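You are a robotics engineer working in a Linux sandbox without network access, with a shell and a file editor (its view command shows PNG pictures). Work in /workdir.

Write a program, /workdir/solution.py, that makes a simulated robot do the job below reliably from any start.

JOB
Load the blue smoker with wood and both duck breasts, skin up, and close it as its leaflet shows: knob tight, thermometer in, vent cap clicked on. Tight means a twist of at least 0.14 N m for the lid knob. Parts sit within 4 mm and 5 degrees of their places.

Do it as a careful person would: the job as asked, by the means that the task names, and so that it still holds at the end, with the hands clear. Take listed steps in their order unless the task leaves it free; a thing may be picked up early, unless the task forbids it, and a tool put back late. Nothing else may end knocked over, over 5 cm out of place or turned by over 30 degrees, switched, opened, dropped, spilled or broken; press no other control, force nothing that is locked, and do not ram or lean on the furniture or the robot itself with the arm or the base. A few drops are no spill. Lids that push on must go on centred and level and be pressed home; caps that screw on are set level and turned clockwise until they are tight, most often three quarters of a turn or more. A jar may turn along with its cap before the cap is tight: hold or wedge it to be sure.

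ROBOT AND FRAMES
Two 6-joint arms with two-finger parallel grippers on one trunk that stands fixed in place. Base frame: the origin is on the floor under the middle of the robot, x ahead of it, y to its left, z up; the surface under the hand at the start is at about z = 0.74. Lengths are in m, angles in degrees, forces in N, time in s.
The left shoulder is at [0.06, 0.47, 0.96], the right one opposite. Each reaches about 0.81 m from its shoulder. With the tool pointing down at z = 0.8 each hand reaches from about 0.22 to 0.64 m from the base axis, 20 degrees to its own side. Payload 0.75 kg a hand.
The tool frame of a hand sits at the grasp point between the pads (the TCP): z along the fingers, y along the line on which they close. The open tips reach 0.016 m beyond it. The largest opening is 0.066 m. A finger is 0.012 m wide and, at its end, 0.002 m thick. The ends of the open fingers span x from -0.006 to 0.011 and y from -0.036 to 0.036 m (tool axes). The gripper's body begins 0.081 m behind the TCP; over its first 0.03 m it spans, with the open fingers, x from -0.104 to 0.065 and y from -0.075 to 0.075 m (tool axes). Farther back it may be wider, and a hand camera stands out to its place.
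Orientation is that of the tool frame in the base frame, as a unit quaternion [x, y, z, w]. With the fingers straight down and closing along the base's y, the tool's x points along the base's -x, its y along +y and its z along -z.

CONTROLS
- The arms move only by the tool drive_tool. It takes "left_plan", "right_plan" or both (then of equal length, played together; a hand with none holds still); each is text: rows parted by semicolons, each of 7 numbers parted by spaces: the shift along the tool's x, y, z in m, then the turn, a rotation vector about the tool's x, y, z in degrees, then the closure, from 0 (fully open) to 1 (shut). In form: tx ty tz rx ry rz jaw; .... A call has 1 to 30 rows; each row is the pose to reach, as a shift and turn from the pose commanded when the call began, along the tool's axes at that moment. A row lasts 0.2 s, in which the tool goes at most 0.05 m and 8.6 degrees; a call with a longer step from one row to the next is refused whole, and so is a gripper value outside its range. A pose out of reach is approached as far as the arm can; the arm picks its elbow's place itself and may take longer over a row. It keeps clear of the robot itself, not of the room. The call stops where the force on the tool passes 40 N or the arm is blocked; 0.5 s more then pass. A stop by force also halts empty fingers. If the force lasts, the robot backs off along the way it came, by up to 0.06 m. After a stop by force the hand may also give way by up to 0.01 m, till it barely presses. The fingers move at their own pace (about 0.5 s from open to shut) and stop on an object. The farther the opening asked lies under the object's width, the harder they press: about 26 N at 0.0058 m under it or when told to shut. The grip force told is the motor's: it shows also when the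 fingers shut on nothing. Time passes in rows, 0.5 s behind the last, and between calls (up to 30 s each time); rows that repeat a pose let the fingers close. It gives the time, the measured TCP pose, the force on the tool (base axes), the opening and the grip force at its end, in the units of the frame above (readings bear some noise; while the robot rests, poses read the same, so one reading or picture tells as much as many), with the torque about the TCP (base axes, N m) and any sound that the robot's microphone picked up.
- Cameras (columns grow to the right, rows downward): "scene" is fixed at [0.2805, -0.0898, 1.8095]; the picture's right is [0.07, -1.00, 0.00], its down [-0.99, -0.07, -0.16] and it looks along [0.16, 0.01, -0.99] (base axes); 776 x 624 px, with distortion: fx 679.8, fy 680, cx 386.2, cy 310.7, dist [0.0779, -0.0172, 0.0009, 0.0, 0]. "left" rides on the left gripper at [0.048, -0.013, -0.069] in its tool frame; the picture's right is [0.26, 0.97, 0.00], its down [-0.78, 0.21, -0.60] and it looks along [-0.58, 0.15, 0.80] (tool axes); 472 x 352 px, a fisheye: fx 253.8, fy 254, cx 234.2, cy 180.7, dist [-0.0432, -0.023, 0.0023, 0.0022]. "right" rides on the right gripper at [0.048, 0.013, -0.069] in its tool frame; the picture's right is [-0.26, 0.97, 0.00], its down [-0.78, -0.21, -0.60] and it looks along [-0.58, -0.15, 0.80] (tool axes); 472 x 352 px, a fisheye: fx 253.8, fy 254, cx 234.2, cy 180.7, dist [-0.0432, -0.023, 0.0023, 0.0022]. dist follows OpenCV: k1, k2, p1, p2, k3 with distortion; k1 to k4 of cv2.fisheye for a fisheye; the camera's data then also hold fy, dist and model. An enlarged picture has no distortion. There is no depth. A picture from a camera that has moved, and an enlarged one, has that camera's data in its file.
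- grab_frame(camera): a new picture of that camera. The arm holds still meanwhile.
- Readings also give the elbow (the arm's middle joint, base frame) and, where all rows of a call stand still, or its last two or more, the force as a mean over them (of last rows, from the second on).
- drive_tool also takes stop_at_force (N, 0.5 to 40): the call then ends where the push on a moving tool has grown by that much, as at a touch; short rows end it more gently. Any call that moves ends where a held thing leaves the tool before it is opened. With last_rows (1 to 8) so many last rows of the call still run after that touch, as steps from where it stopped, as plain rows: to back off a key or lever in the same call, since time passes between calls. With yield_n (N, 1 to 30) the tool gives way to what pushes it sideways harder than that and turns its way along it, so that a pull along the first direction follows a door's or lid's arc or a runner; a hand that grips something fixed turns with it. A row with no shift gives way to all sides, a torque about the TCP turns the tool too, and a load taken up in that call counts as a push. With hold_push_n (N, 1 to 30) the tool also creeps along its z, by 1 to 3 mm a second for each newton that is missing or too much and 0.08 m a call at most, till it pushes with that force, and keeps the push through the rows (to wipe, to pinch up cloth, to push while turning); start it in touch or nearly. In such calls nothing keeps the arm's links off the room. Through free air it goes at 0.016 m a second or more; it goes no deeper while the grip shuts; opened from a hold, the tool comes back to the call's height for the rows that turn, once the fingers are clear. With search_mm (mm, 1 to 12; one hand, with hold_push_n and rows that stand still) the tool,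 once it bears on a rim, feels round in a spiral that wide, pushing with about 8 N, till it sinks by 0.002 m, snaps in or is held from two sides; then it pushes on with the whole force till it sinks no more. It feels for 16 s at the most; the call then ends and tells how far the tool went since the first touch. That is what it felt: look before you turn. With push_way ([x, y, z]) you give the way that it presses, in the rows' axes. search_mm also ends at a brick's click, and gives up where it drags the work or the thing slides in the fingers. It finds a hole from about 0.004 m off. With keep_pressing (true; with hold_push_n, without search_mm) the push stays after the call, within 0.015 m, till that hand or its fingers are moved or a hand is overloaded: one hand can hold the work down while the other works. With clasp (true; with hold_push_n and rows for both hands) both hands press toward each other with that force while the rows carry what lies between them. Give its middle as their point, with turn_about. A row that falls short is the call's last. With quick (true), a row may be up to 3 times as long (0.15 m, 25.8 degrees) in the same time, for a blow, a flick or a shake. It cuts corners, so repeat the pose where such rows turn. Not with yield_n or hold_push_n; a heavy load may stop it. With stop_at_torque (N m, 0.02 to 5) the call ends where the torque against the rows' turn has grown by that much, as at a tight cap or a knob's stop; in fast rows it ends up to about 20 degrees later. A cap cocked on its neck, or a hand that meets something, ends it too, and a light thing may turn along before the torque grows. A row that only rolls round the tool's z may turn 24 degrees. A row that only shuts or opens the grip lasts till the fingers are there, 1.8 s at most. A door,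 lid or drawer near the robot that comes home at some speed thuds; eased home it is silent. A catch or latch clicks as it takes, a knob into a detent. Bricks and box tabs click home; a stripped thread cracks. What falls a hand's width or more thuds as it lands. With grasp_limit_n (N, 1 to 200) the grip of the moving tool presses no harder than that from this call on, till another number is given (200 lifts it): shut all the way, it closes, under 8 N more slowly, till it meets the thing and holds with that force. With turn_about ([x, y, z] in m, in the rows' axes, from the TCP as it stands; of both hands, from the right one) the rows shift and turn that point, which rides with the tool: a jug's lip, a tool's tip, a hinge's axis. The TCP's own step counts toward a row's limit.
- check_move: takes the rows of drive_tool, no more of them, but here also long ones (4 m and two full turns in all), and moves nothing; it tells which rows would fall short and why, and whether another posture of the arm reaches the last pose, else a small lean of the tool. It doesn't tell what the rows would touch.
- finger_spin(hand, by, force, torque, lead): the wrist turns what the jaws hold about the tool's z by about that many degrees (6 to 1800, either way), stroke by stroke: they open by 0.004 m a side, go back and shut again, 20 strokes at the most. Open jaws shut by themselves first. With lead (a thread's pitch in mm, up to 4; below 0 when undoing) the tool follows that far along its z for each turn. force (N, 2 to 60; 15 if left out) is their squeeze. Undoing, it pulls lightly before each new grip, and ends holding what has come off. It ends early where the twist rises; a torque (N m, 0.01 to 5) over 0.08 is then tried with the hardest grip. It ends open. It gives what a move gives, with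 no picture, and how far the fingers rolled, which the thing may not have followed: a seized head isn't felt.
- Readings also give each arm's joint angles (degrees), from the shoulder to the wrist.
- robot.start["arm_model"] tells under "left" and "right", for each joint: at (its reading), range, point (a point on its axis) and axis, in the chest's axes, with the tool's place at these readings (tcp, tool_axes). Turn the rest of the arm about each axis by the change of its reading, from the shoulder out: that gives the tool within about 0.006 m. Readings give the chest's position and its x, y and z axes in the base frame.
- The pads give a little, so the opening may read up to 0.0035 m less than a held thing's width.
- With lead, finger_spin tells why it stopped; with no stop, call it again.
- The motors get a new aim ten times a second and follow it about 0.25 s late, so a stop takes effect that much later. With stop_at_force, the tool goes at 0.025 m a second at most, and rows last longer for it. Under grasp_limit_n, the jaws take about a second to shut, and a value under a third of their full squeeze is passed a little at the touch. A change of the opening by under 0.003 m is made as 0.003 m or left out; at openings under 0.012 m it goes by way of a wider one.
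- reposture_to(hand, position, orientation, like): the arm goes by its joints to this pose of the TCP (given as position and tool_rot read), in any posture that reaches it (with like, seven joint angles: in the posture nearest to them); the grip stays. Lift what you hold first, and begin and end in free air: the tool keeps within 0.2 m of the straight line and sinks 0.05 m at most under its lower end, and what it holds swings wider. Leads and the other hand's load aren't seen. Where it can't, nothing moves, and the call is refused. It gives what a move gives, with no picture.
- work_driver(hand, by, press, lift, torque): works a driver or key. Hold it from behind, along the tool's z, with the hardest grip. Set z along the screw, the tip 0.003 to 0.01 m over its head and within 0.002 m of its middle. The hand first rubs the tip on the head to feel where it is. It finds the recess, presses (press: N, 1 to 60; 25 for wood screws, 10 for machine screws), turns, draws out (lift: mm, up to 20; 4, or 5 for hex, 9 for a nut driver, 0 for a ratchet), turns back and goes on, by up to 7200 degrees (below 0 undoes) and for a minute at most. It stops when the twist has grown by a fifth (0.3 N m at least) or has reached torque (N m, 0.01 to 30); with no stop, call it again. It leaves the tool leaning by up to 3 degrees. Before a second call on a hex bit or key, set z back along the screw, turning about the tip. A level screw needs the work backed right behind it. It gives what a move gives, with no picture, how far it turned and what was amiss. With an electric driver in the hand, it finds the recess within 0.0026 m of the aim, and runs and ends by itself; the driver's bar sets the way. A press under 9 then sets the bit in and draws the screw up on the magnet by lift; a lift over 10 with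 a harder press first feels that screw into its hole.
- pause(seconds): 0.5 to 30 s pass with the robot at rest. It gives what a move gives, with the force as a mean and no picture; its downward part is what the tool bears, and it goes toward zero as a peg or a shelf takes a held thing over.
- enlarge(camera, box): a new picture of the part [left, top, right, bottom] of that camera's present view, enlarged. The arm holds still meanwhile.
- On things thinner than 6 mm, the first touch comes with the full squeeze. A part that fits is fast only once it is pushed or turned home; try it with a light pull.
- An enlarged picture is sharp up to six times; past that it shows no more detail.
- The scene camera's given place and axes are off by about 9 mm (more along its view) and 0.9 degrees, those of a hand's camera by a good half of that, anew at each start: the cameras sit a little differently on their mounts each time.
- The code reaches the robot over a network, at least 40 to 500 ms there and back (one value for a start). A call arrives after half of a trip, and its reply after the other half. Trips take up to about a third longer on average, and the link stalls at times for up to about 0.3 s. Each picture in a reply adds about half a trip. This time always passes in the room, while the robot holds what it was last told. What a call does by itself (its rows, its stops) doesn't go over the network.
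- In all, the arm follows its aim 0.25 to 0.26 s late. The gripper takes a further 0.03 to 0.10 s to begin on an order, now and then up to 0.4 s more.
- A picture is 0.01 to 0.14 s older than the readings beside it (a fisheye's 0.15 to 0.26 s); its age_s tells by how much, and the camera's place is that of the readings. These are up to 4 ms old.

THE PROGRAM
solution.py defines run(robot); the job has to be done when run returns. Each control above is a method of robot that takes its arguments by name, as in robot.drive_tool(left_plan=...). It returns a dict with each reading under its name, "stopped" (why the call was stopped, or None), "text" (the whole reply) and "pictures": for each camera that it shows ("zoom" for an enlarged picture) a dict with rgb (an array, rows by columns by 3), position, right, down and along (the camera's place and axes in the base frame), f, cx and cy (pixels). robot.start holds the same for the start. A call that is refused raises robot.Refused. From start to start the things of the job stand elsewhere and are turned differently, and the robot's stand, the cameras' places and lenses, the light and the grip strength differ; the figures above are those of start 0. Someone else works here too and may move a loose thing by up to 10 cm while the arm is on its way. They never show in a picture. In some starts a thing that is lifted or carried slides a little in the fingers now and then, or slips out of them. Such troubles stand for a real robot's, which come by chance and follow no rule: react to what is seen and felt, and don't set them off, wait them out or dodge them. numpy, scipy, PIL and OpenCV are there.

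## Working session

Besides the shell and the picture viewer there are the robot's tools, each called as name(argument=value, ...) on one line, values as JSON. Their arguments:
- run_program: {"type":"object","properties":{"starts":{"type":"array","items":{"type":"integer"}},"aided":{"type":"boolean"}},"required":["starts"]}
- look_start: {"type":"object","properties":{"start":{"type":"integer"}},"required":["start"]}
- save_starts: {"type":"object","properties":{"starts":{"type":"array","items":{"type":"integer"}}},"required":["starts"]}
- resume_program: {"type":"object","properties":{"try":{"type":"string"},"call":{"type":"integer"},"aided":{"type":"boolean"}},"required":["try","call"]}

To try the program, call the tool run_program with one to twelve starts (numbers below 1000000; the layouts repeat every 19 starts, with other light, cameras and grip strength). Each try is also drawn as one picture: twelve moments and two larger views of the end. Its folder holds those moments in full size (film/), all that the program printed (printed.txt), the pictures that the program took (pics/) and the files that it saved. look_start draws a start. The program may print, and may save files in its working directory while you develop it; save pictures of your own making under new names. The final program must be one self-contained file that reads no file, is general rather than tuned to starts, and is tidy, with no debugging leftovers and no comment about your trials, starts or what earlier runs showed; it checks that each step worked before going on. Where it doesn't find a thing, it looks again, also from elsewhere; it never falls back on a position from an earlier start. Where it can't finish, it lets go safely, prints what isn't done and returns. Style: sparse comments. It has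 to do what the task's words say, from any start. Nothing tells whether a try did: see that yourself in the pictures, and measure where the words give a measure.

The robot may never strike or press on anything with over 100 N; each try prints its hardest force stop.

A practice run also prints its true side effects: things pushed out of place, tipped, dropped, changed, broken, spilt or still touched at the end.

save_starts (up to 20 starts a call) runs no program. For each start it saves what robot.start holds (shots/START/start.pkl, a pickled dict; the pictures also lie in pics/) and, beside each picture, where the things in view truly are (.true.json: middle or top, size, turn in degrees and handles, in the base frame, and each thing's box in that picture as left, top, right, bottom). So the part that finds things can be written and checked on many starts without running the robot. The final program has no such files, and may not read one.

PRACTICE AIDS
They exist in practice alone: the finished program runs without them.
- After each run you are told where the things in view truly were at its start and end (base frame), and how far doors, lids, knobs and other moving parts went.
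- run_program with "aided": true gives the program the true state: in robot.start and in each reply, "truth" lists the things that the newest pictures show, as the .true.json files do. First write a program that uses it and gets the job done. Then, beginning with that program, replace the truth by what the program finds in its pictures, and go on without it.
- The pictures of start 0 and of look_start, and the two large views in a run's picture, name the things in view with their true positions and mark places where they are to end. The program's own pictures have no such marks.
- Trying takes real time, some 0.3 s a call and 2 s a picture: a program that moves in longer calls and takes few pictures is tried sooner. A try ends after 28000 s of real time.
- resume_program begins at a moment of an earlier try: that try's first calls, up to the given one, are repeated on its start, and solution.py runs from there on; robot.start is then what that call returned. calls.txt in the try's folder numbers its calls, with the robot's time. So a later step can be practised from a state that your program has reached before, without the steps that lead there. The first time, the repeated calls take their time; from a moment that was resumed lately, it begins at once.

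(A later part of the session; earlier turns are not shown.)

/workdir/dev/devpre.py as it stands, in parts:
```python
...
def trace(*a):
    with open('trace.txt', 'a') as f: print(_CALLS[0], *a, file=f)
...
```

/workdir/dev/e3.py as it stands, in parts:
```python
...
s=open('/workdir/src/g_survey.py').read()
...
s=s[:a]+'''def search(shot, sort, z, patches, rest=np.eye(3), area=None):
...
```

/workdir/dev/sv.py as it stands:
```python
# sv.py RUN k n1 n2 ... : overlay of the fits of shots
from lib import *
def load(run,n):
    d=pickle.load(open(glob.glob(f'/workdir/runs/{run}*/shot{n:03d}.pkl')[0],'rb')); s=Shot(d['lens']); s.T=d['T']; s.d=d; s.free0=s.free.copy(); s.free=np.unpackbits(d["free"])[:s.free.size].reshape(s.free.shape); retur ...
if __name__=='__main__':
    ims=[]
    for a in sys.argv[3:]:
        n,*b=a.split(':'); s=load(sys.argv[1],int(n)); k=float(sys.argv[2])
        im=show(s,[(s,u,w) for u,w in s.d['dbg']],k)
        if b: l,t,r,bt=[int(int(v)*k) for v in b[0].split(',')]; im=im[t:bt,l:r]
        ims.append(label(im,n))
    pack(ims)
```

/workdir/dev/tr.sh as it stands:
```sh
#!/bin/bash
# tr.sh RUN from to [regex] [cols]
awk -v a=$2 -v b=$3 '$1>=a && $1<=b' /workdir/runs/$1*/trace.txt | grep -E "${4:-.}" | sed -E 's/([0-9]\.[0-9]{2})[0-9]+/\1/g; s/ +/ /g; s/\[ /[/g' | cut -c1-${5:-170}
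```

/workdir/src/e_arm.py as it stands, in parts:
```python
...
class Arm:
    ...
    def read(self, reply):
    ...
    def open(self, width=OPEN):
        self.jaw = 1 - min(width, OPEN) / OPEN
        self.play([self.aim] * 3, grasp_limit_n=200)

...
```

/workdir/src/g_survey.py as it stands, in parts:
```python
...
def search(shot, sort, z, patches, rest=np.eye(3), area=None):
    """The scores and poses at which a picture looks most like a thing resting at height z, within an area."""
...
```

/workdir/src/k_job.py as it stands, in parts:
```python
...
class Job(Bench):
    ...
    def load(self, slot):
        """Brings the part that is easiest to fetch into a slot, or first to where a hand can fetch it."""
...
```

View /workdir/dev/v.png

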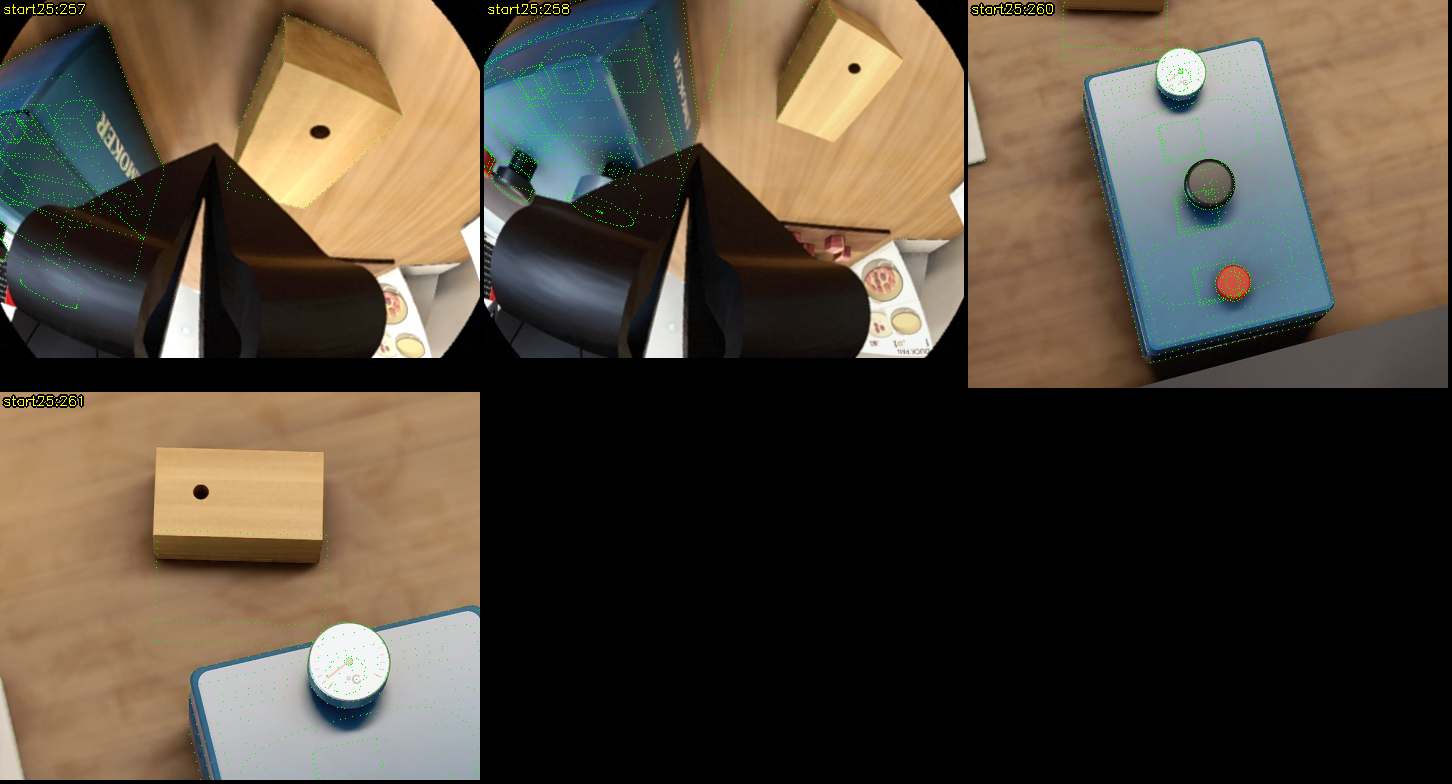

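```bash
cd /workdir; for s in 20:885 29:935 37:725; do echo == $s; dev/tr.sh 033_start${s%:*} ${s#*:} 2000 "GRASP stand|AUDIT stand|FIND" 130; done; cd dev; python3 - <<'EOF'
from lib import *
for st in (20,29,37):
    fs=sorted(glob.glob(f'/workdir/runs/033_start{st}/shot*.pkl'))
    for f in fs[::-1]:
        d=pickle.load(open(f,'rb')); t=[t for t in d['truth'] if 'stand' in t['name']]
        if t: print(st,f[-7:],len(fs),t[0]['centre'],t[0]['yaw'],'final belief',pickle.load(open(fs[-1],'rb'))['state']['stand'][1][:3,3]); break
EOF
cd ..; dev/tr.sh 033_start20 548 580 "GRASP|AUDIT duck|!!!|fit duck|look" 150
```

```text
== 20:885
890 GRASP stand right (180, 5, 8) [289. -196.8 740. ]
903 AUDIT stand vs world err [-0.1 -1.4 -0. ] yaw 0.3 tilt est 0.1 true 0 
911 AUDIT stand vs world err [1.1 -1.1 -0.5] yaw 0.1 tilt est 0.5 true 0 
920 AUDIT stand vs world err [0.6 -1.5 -0.1] yaw 0.2 tilt est 0.0 true 0 
924 GRASP stand right (0, 15, 0) [469.6 -90.5 739.9]
== 29:935
939 GRASP stand left (0, 15, 8) [259.7 145.8 739.9]
952 AUDIT stand vs world err [-8.5 1.8 -0.1] yaw 0.2 tilt est 0.3 true 0 
963 AUDIT stand vs world err [-6. 3.3 0.5] yaw 0.8 tilt est 0.2 true 0 
971 AUDIT stand vs world err [-5.8 2.3 0. ] yaw 0.8 tilt est 0.0 true 0 
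976 GRASP stand left (-1, 25, 0) [467.2 42.3 740. ]
991 FIND lid area [(0.59, array([294., 18.]), 0)]
992 FIND lid area [(0.59, array([294., 18.]), 0)]
996 FIND lid area [(0.37, array([294., 14.]), 0)]
1034 FIND lid area [(0.59, array([294., 18.]), 0)]
1035 FIND lid area [(0.59, array([294., 18.]), 0)]
1039 FIND lid area [(0.37, array([294., 14.]), 0)]
== 37:725
729 GRASP stand right (180, 0, 8) [257.7 -2.3 739.8]
742 AUDIT stand vs world err [1.9 -2.9 -0.2] yaw -0.1 tilt est 0.2 true 0 
751 AUDIT stand vs world err [2.8 -2.9 -0.5] yaw -0.3 tilt est 0.3 true 0 
760 AUDIT stand vs world err [2.4 -2.7 -0. ] yaw -0.3 tilt est 0.0 true 0 
764 GRASP stand right (180, 10, 0) [485.4 -171.7 740. ]
779 GRASP stand right (180, 10, 0) [445.1 -165.1 740. ]
795 GRASP stand right (0, 10, 0) [443. -162.9 739.8]
810 GRASP stand right (0, 10, 0) [441.9 -163.5 740. ]
20 303.pkl 305 [0.436, -0.085, 0.76] -95.0 final belief [433.58 -86.59 740.01]
29 330.pkl 331 [0.438, 0.035, 0.76] -79.0 final belief [421.83  44.08 740.  ]
37 271.pkl 273 [0.441, -0.159, 0.76] -114.0 final belief [ 441.99 -163.51  740.  ]
548 GRASP duck 2 left (0, 15, 8) [427.4 245.2 747.9]
551 look left #188 at [429.1 247.1 915.6] q [-24.1 16.2 98. -16.6 63.6 88.3]
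553 look left #189 at [428. 246.3 824.8] q [-24.3 24.4 104.7 -19.9 49. 94.2]
553 fit duck 2 ok 0.43 34 [0.6 -0.3 -0.3 0.1 -0. 0.3] sd [1.2 1.4 1.5 0.6 0.6 0.9]
553 fit duck 2 ok 0.47 38 [1. -0.4 -1.4 0.2 -0.1 0.9] sd [4.7 4.7 2.5 0.8 0.8 4.1]
555 look left #190 at [428.7 246.9 791.2] q [-24.1 28.7 105.7 -21.6 44. 96.2]
555 fit duck 2 BAD 0.33 29 [0.1 -0.4 -0.6 0.1 -0. 0.1] sd [1.1 1.3 1.2 0.6 0.6 0.9]
555 fit duck 2 BAD 0.34 31 [0.3 -0.7 -1. 0.1 -0. 0.2] sd [4.6 4.7 2.3 0.8 0.8 4.1]
555 !!! the duck is not where it was
558 fit duck 1 BAD 0.89 78 [-0.2 0.1 3.8 -0. 0. 0.2] sd [1.4 1.2 8. 0.5 0.5 0.8]
558 fit duck 2 BAD 0.58 51 [-0.1 -0. 2.3 0. 0. -0.2] sd [1.5 1.3 8.1 0.5 0.5 0.9]
559 GRASP duck 2 left (180, 15, 8) [426.5 245.7 747.9]
562 look left #193 at [428.9 252. 915.4] q [-23.2 15.7 99. -17.8 63. -90.3]
564 look left #194 at [428.3 253.3 824. ] q [-23. 24.3 105.4 -20.8 48.7 -84.4]
564 fit duck 2 BAD 0.38 38 [-0.2 0.6 -0.7 -0. 0. 0.4] sd [1.2 1.3 1.6 0.6 0.6 1. ]
564 fit duck 2 ok 0.44 42 [-0.6 1.2 0.7 0. 0. 1.7] sd [4.7 4.7 2.6 0.8 0.8 4.1]
566 look left #195 at [428.6 253.8 790.4] q [-23. 28.4 106.3 -22.3 43.8 -83.6]
566 fit duck 2 BAD 0.39 38 [-0.3 0.2 0.2 -0. -0. 0.2] sd [1.3 1.4 1.4 0.7 0.7 1.1]
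566 fit duck 2 BAD 0.4 39 [-0.3 0.6 0.9 0. 0. 0.5] sd [4.7 4.7 2.5 0.8 0.9 4.2]
566 !!! the duck is not where it was
569 fit duck 1 BAD 0.89 78 [-0.2 0.2 3.8 -0. 0. 0.2] sd [1.4 1.2 8. 0.5 0.5 0.8]
569 fit duck 2 BAD 0.6 52 [-0.3 -0.7 4.1 0. -0. -0.6] sd [1.7 1.6 8.1 0.5 0.5 1.1]
570 GRASP duck 1 left (0, 10, 8) [396.4 105.1 747.9]
573 look left #198 at [397.2 105.2 915.7] q [-43.7 26.2 81.3 -9.5 66.6 61.2]
575 look left #199 at [397.1 104.7 824.2] q [-43.8 33.5 87.7 -10.9 53. 63.8]
575 fit duck 1 ok 0.57 48 [0.7 -1. -1.2 0. 0. 0.5] sd [1.2 1.4 1.5 0.6 0.6 0.9]
575 fit duck 1 ok 0.6 52 [0.9 -0.6 -0.8 0.1 -0.1 1.8] sd [4.7 4.7 2.5 0.8 0.8 4.1]
577 look left #200 at [397.3 105.1 792.2] q [-43.8 36.9 88.8 -11.5 48.5 64.5]
577 fit duck 1 ok 0.47 45 [-0.4 -0.1 0. 0.1 -0. 0.5] sd [1.1 1.3 1.2 0.6 0.6 0.9]
577 fit duck 1 ok 0.51 48 [-0.2 -0.2 0.1 0.2 -0. 0.9] sd [4.6 4.7 2.4 0.8 0.8 4.1]
```

```bash
cd /workdir/dev; python3 sv.py 033_start20 1.5 189 190 195 200; cp v.png v1.png; ./tr.sh 033_start29 985 1041 "FIND|fit lid|INSPECT|AUDIT|look|SURVEY" 140 | head -40
```

```text
987 look left #310 at [456.8 46.7 856.9] q [-41.8 39.7 72.9 -21.4 47.4 60.7]
990 SURVEY #311
990 fit lid BAD 0.36 50 [-0.1 -0.1 0.5 0. -0. 0. ] sd [0.4 0.4 1.5 0.1 0.1 0.2]
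991 fit lid BAD 0.49 67 [-0.1 -0. 0.6 0. -0. 0. ] sd [0.4 0.4 1.5 0.1 0.1 0.2]
991 FIND lid area [(0.59, array([294., 18.]), 0)]
992 fit lid ok 0.5 69 [-1.2 -2. 0.5 0. 0. 1.4] sd [8.2 8.2 1.5 0.2 0.2 3.2]
992 FIND lid area [(0.59, array([294., 18.]), 0)]
993 fit lid ok 0.51 70 [-1.2 -2. 0.4 0. 0. 1.4] sd [8.2 8.2 1.5 0.2 0.2 3.2]
996 look right #315 at [300. 0.2 979.7] q [59.2 41.6 42.4 9.6 99.2 60.1]
996 FIND lid area [(0.37, array([294., 14.]), 0)]
996 fit lid ok 0.88 79 [-0.6 0.8 0.5 -0. 0. -2.4] sd [8.2 8.2 1.2 0.3 0.3 3.2]
996 AUDIT lid vs world err [-6.5 -0.2 0.3] yaw 0.6 tilt est 0.0 true 0 
998 fit lid ok 0.49 67 [-0.6 1.1 0.4 -0. -0. -0.1] sd [1.9 2.1 1.5 0.2 0.2 0.8]
998 fit lid ok 0.48 65 [-0.7 2.2 0.3 -0. -0. -0.3] sd [4.4 4.5 1.5 0.2 0.2 4.1]
998 INSPECT thermometer 0.91 [-0.5 85.9 14.1] 2.6 0.0
998 AUDIT thermometer vs lid err [1.9 0.7 0.6] yaw -0.2 tilt est 0.0 true 0 true rel [-0.5 84. 13.5] yaw 0.0
1001 look left #317 at [376.7 16.5 956.3] q [-55.4 44.6 40.9 -0.4 91.9 140.6]
1001 fit lid ok 0.71 94 [-2. 0.8 1.1 0.1 0.3 0.1] sd [1.4 1.4 1.2 0.3 0.3 0.3]
1003 look left #318 at [377. 15.3 921.6] q [-55.4 44.2 48.2 -0.6 84.7 140.8]
1003 fit lid ok 0.69 71 [-1.4 0.4 0.3 0. 0.1 -0.1] sd [0.8 0.8 0.9 0.3 0.2 0.2]
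1005 look left #319 at [376.1 15.5 887.9] q [-55.5 45.1 53. -0.5 79.2 140.7]
1005 fit lid BAD 0.41 42 [-0. 0.3 0.2 0. 0.1 -0.1] sd [0.7 0.7 0.7 0.2 0.2 0.2]
1009 look left #320 at [376.9 16. 867.1] q [-55.4 46.2 55. -0.6 76.1 140.7]
1009 fit lid BAD 0.28 27 [0. 0.2 0.4 0. 0.1 -0. ] sd [0.7 0.7 0.8 0.2 0.2 0.2]
1009 AUDIT thermometer vs world err [-4.8 1.4 0.8] yaw 0.4 tilt est 0.0 true 0 
1012 look left #321 at [376.4 15.4 889.6] q [-55.4 45.5 52. -0.7 80.1 140.9]
1012 fit lid BAD 0.37 33 [-0.2 0.2 0.5 0. 0.1 -0. ] sd [0.7 0.7 0.8 0.2 0.2 0.2]
1015 look left #322 at [373.3 16.4 920.8] q [-55.6 43.8 49.1 -0.8 84.6 140.3]
1015 fit lid ok 0.41 44 [1.3 0.2 -0.1 0. 0. 0. ] sd [1. 1. 0.9 0.2 0.2 0.4]
1015 fit lid ok 0.65 72 [3.2 0.6 0.2 0. 0.1 -0.3] sd [4.7 4.8 2.3 0.5 0.5 4. ]
1015 AUDIT thermometer vs lid err [-0.6 -0. -0.6] yaw 0.4 tilt est 0.2 true 1 true rel [-0.4 80. 67.5] yaw 0.0
1017 look left #323 at [375. 15.7 918.3] q [-55.3 44.5 48.3 -1. 84.7 141. ]
1017 fit lid ok 0.65 69 [0.1 0.1 0. 0. 0.1 0. ] sd [0.6 0.5 0.7 0.3 0.3 0.3]
1017 fit lid ok 0.7 74 [0.2 0.7 1.9 0.2 0.8 -0.1] sd [4.6 4.7 2.2 0.6 0.6 4. ]
1017 AUDIT thermometer vs lid err [-1.4 0. -0.8] yaw -0.2 tilt est 0.3 true 1 true rel [0.6 83. 65.5] yaw 0.0
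1019 look left #324 at [376.4 17.1 906.7] q [-55.2 44.8 50.1 -1. 82.6 141. ]
1019 fit lid ok 0.63 61 [-0.2 0. -0. 0. 0. 0. ] sd [0.5 0.5 0.6 0.3 0.3 0.2]
1019 fit lid ok 0.69 68 [0.1 1.1 2.8 -0. 0.4 0.1] sd [4.6 4.7 2.2 0.6 0.6 4. ]
1019 AUDIT thermometer vs lid err [-0.8 0. -0.5] yaw 0.0 tilt est 0.5 true 1 true rel [-0.5 84. 53.5] yaw 0.0
1031 look left #325 at [376.9 15.7 920.2] q [-55.5 46.3 44.7 -0.3 87.7 140.4]
```

View /workdir/dev/v1.png

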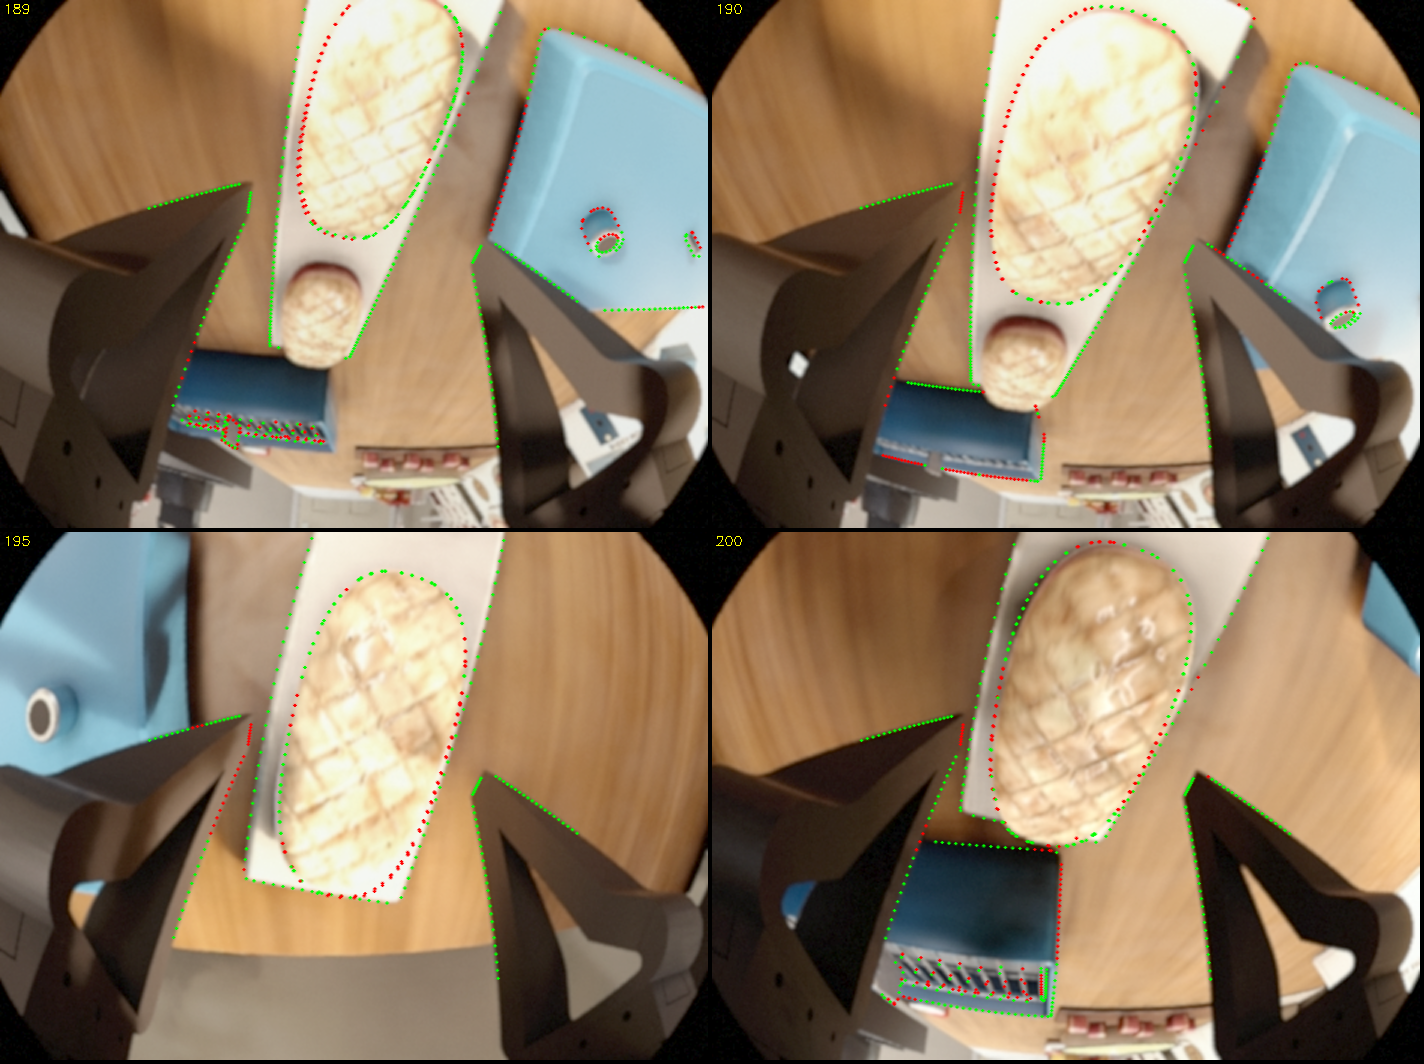

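```bash
cd /workdir/dev; python3 sv.py 033_start29 0.8 312 316 320
```

```text
(no output)
```

View /workdir/dev/v.png

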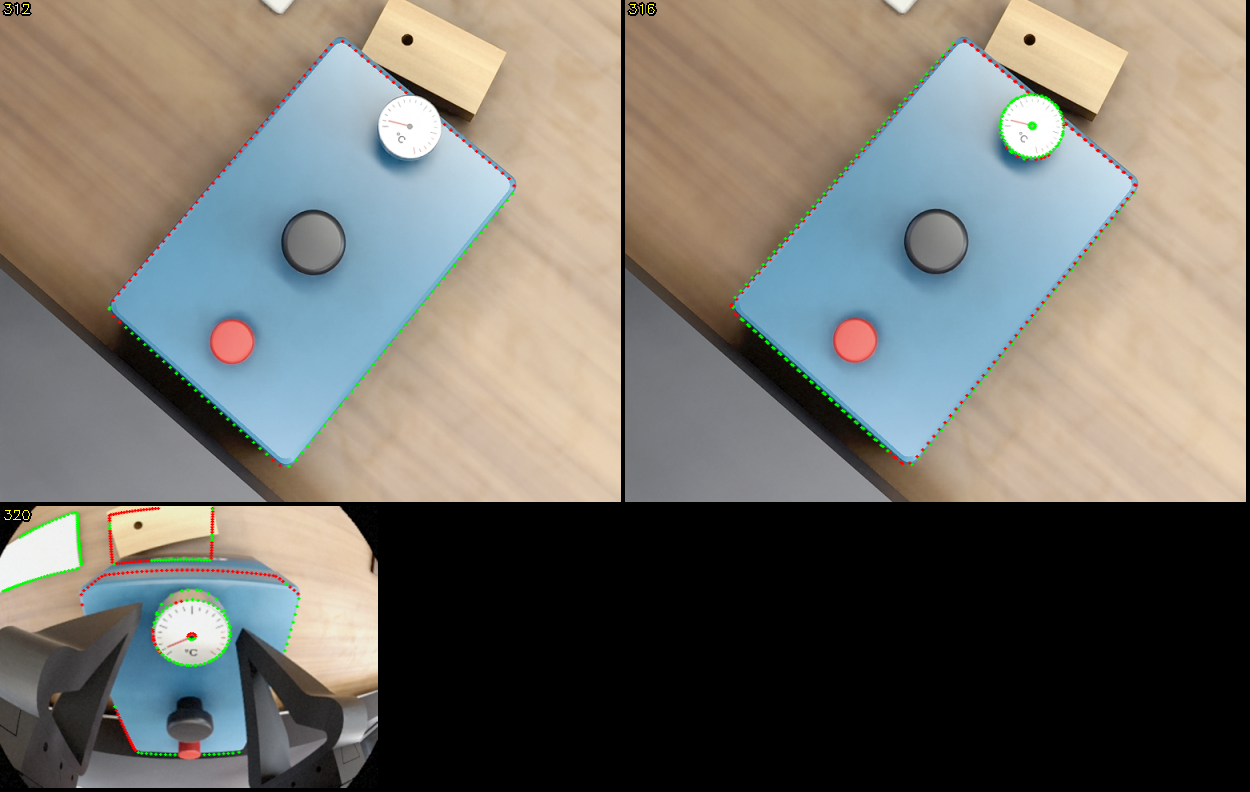

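```bash
cd /workdir; python3 - <<'EOF'
import glob,re
for sort in ('lid','grid','guard','cap'):
  print(sort)
  for d in sorted(glob.glob('/workdir/runs/0[23]*')):
    try: L=open(d+'/trace.txt').read().split('\n')
    except: continue
    rs=[]
    for i,l in enumerate(L):
        m=re.match(r'\d+ REST %s (\S+)'%sort,l)
        if m:
            a=[x for x in L[i:i+400] if 'AUDIT %s vs'%sort in x][:1]; b=[x for x in L[:i] if 'AUDIT %s vs'%sort in x][-1]
            if a: rs.append('%.1f(%s|t%s z%s)'%(float(m.group(1)),' '.join(re.search(r'err \[(.*?)\] yaw (\S+)',b).groups()).replace('  ',' '),*( re.search(r'true (\d+) true rel \[.*\s(\S+)\s*\]',a[0]) or re.search('(x)?(x)?','')).groups()))
    if rs: print('  ',d[-11:],*rs)
EOF
```

```text
lid
   /029_start2 -0.4(-0.4 -0.8 -0. 0.1|t0 z55.)
   /029_start4 -0.6( 0.3 -0.5 -0.6 -0.1|t0 z55.)
   031_start22 0.2(-0.1 -1.2 0.9 -0.1|t0 z55.)
   031_start31 0.9(-0.1 0.1 0. 0.2|t0 z55.)
   031_start36 -0.3(-1.2 -0.3 0.1 -0.2|t0 z55.)
   032_start21 1.1(-2.7 -0.  1.3 -0.0|t0 z55.)
   032_start33 0.7(0.5 0.2 0.3 0.1|t0 z55.)
   033_start20 0.3(-0.  1.4 -0.4 0.9|t0 z55.)
   033_start25 1.0(-2.3 1.8 0.8 -0.0|t0 z55.)
   033_start29 5.5(-0.1 -1.5 2. -0.0|t1 z66.) 5.6(-0.1 -2.4 1.6 1.0|t1 z64.) 2.2(-0.6 0.3 1.9 0.4|t0 z55.)
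   033_start37 0.3(-1.  0.4 0.5 -0.0|t0 z55.)
grid
   /029_start2 1.1( 0.7 -0.  0.9 1.0|t0 z46.)
   /029_start4 0.8( 2.7 2.1 -0.3 1.7|t1 z48.)
   031_start22 13.1(-0. -1.6 0.7 0.9|t3 z66.) 0.6(-1. -1.7 1.5 0.6|t0 z46.) -0.3( 1.8 -1. -0.4 0.8|t0 z46.)
   031_start26 -2.1( 0.1 -0.5 -2.8 0.2|t0 z46.)
   031_start31 1.3(1.1 0.3 3.2 -0.3|t0 z46.)
   031_start36 -0.2(-0. -1.1 0.9 0.0|t0 z46.)
   032_start20 1.8(0.8 0.6 2.6 -0.3|t0 z46.)
   032_start21 7.8(-3.5 0.5 0.7 -0.1|t1 z66.) 2.0(-2.8 1.2 1.2 -0.1|t0 z46.)
   032_start28 13.8(-0.3 -1.7 4.4 0.2|t4 z64.)
   032_start33 -0.3(0.1 0.2 0.6 -0.3|t0 z46.)
   033_start20 2.0(0.7 0.1 2.5 0.1|t0 z46.)
   033_start25 1.2(-2.6 1.8 1.1 0.4|t0 z46.)
   033_start29 2.9(2. 0. 3.5 0.1|t0 z46.)
   033_start37 0.3(0.5 0.3 1.4 -0.2|t0 z46.)
guard
   /029_start2 0.9( 1.  1.6 -2.5 -1.0|t2 z6.5) 4.2( 0.2 0.1 -0.6 0.9|t1 z7.5) 1.7( 0.8 -0.2 -0.2 0.1|t1 z5.5)
   /029_start4 -0.1( 0.5 0.3 -1. 0.1|t0 z3.5) 0.1( 0.9 0. -0.7 0.1|t0 z3.5)
   030_start40 1.1(-2.7 1.4 -0.9 0.3|t1 z5.5)
   031_start22 0.4(-0.1 0.3 -1.3 -0.0|t0 z3.5)
   031_start26 0.9(-0.1 -1. -0.6 -0.1|t0 z4.5)
   031_start31 1.4(0.5 0.7 1.1 0.2|t0 z3.5)
   031_start36 0.8( 0.1 -0.6 -0. 0.1|t0 z3.5)
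   032_start20 1.0( 0.  0.2 -0.2 -0.3|t0 z3.5)
   032_start21 0.8(0.4 0.7 1.2 -0.1|t0 z3.5)
   032_start28 2.0(1. 0.5 1.4 -0.2|t0 z3.5)
   032_start33 0.7(-0.8 -0.  0.1 0.0|t0 z4.5)
   033_start20 -0.2( 0.6 1.2 -0.8 -0.1|t0 z3.5)
   033_start25 1.2(-1.9 1.6 0.4 0.3|t0 z3.5)
   033_start29 0.8(-0.  0.1 -0.5 -0.1|t0 z3.5)
   033_start37 -0.2( 0.2 0.1 -1.2 1.1|t0 z3.5)
cap
   /029_start2 -2.3( 1.9 -0.2 -1.7 -2.3|t2 z41.5)
   /029_start4 -0.2( 1.6 -0.6 -2.1 0.1|t8 z43.5)
   031_start22 -0.7( 1.1 -0.5 -0.2 -0.0|t0 z41.5)
   031_start31 -1.4( 0.6 -0.3 -0.9 0.9|t0 z41.5)
   033_start20 -0.8( 1.3 -0.7 -1.5 -0.8|t0 z41.5)
   033_start25 -1.5( 0.8 -1.8 -1.1 -0.1|t0 z41.5)
   033_start29 -1.1( 0.5 -1.4 -0.6 -1.2|t0 z41.5)
   033_start37 -1.1( 1. -0.7 0. 0.3|t0 z41.5)
```

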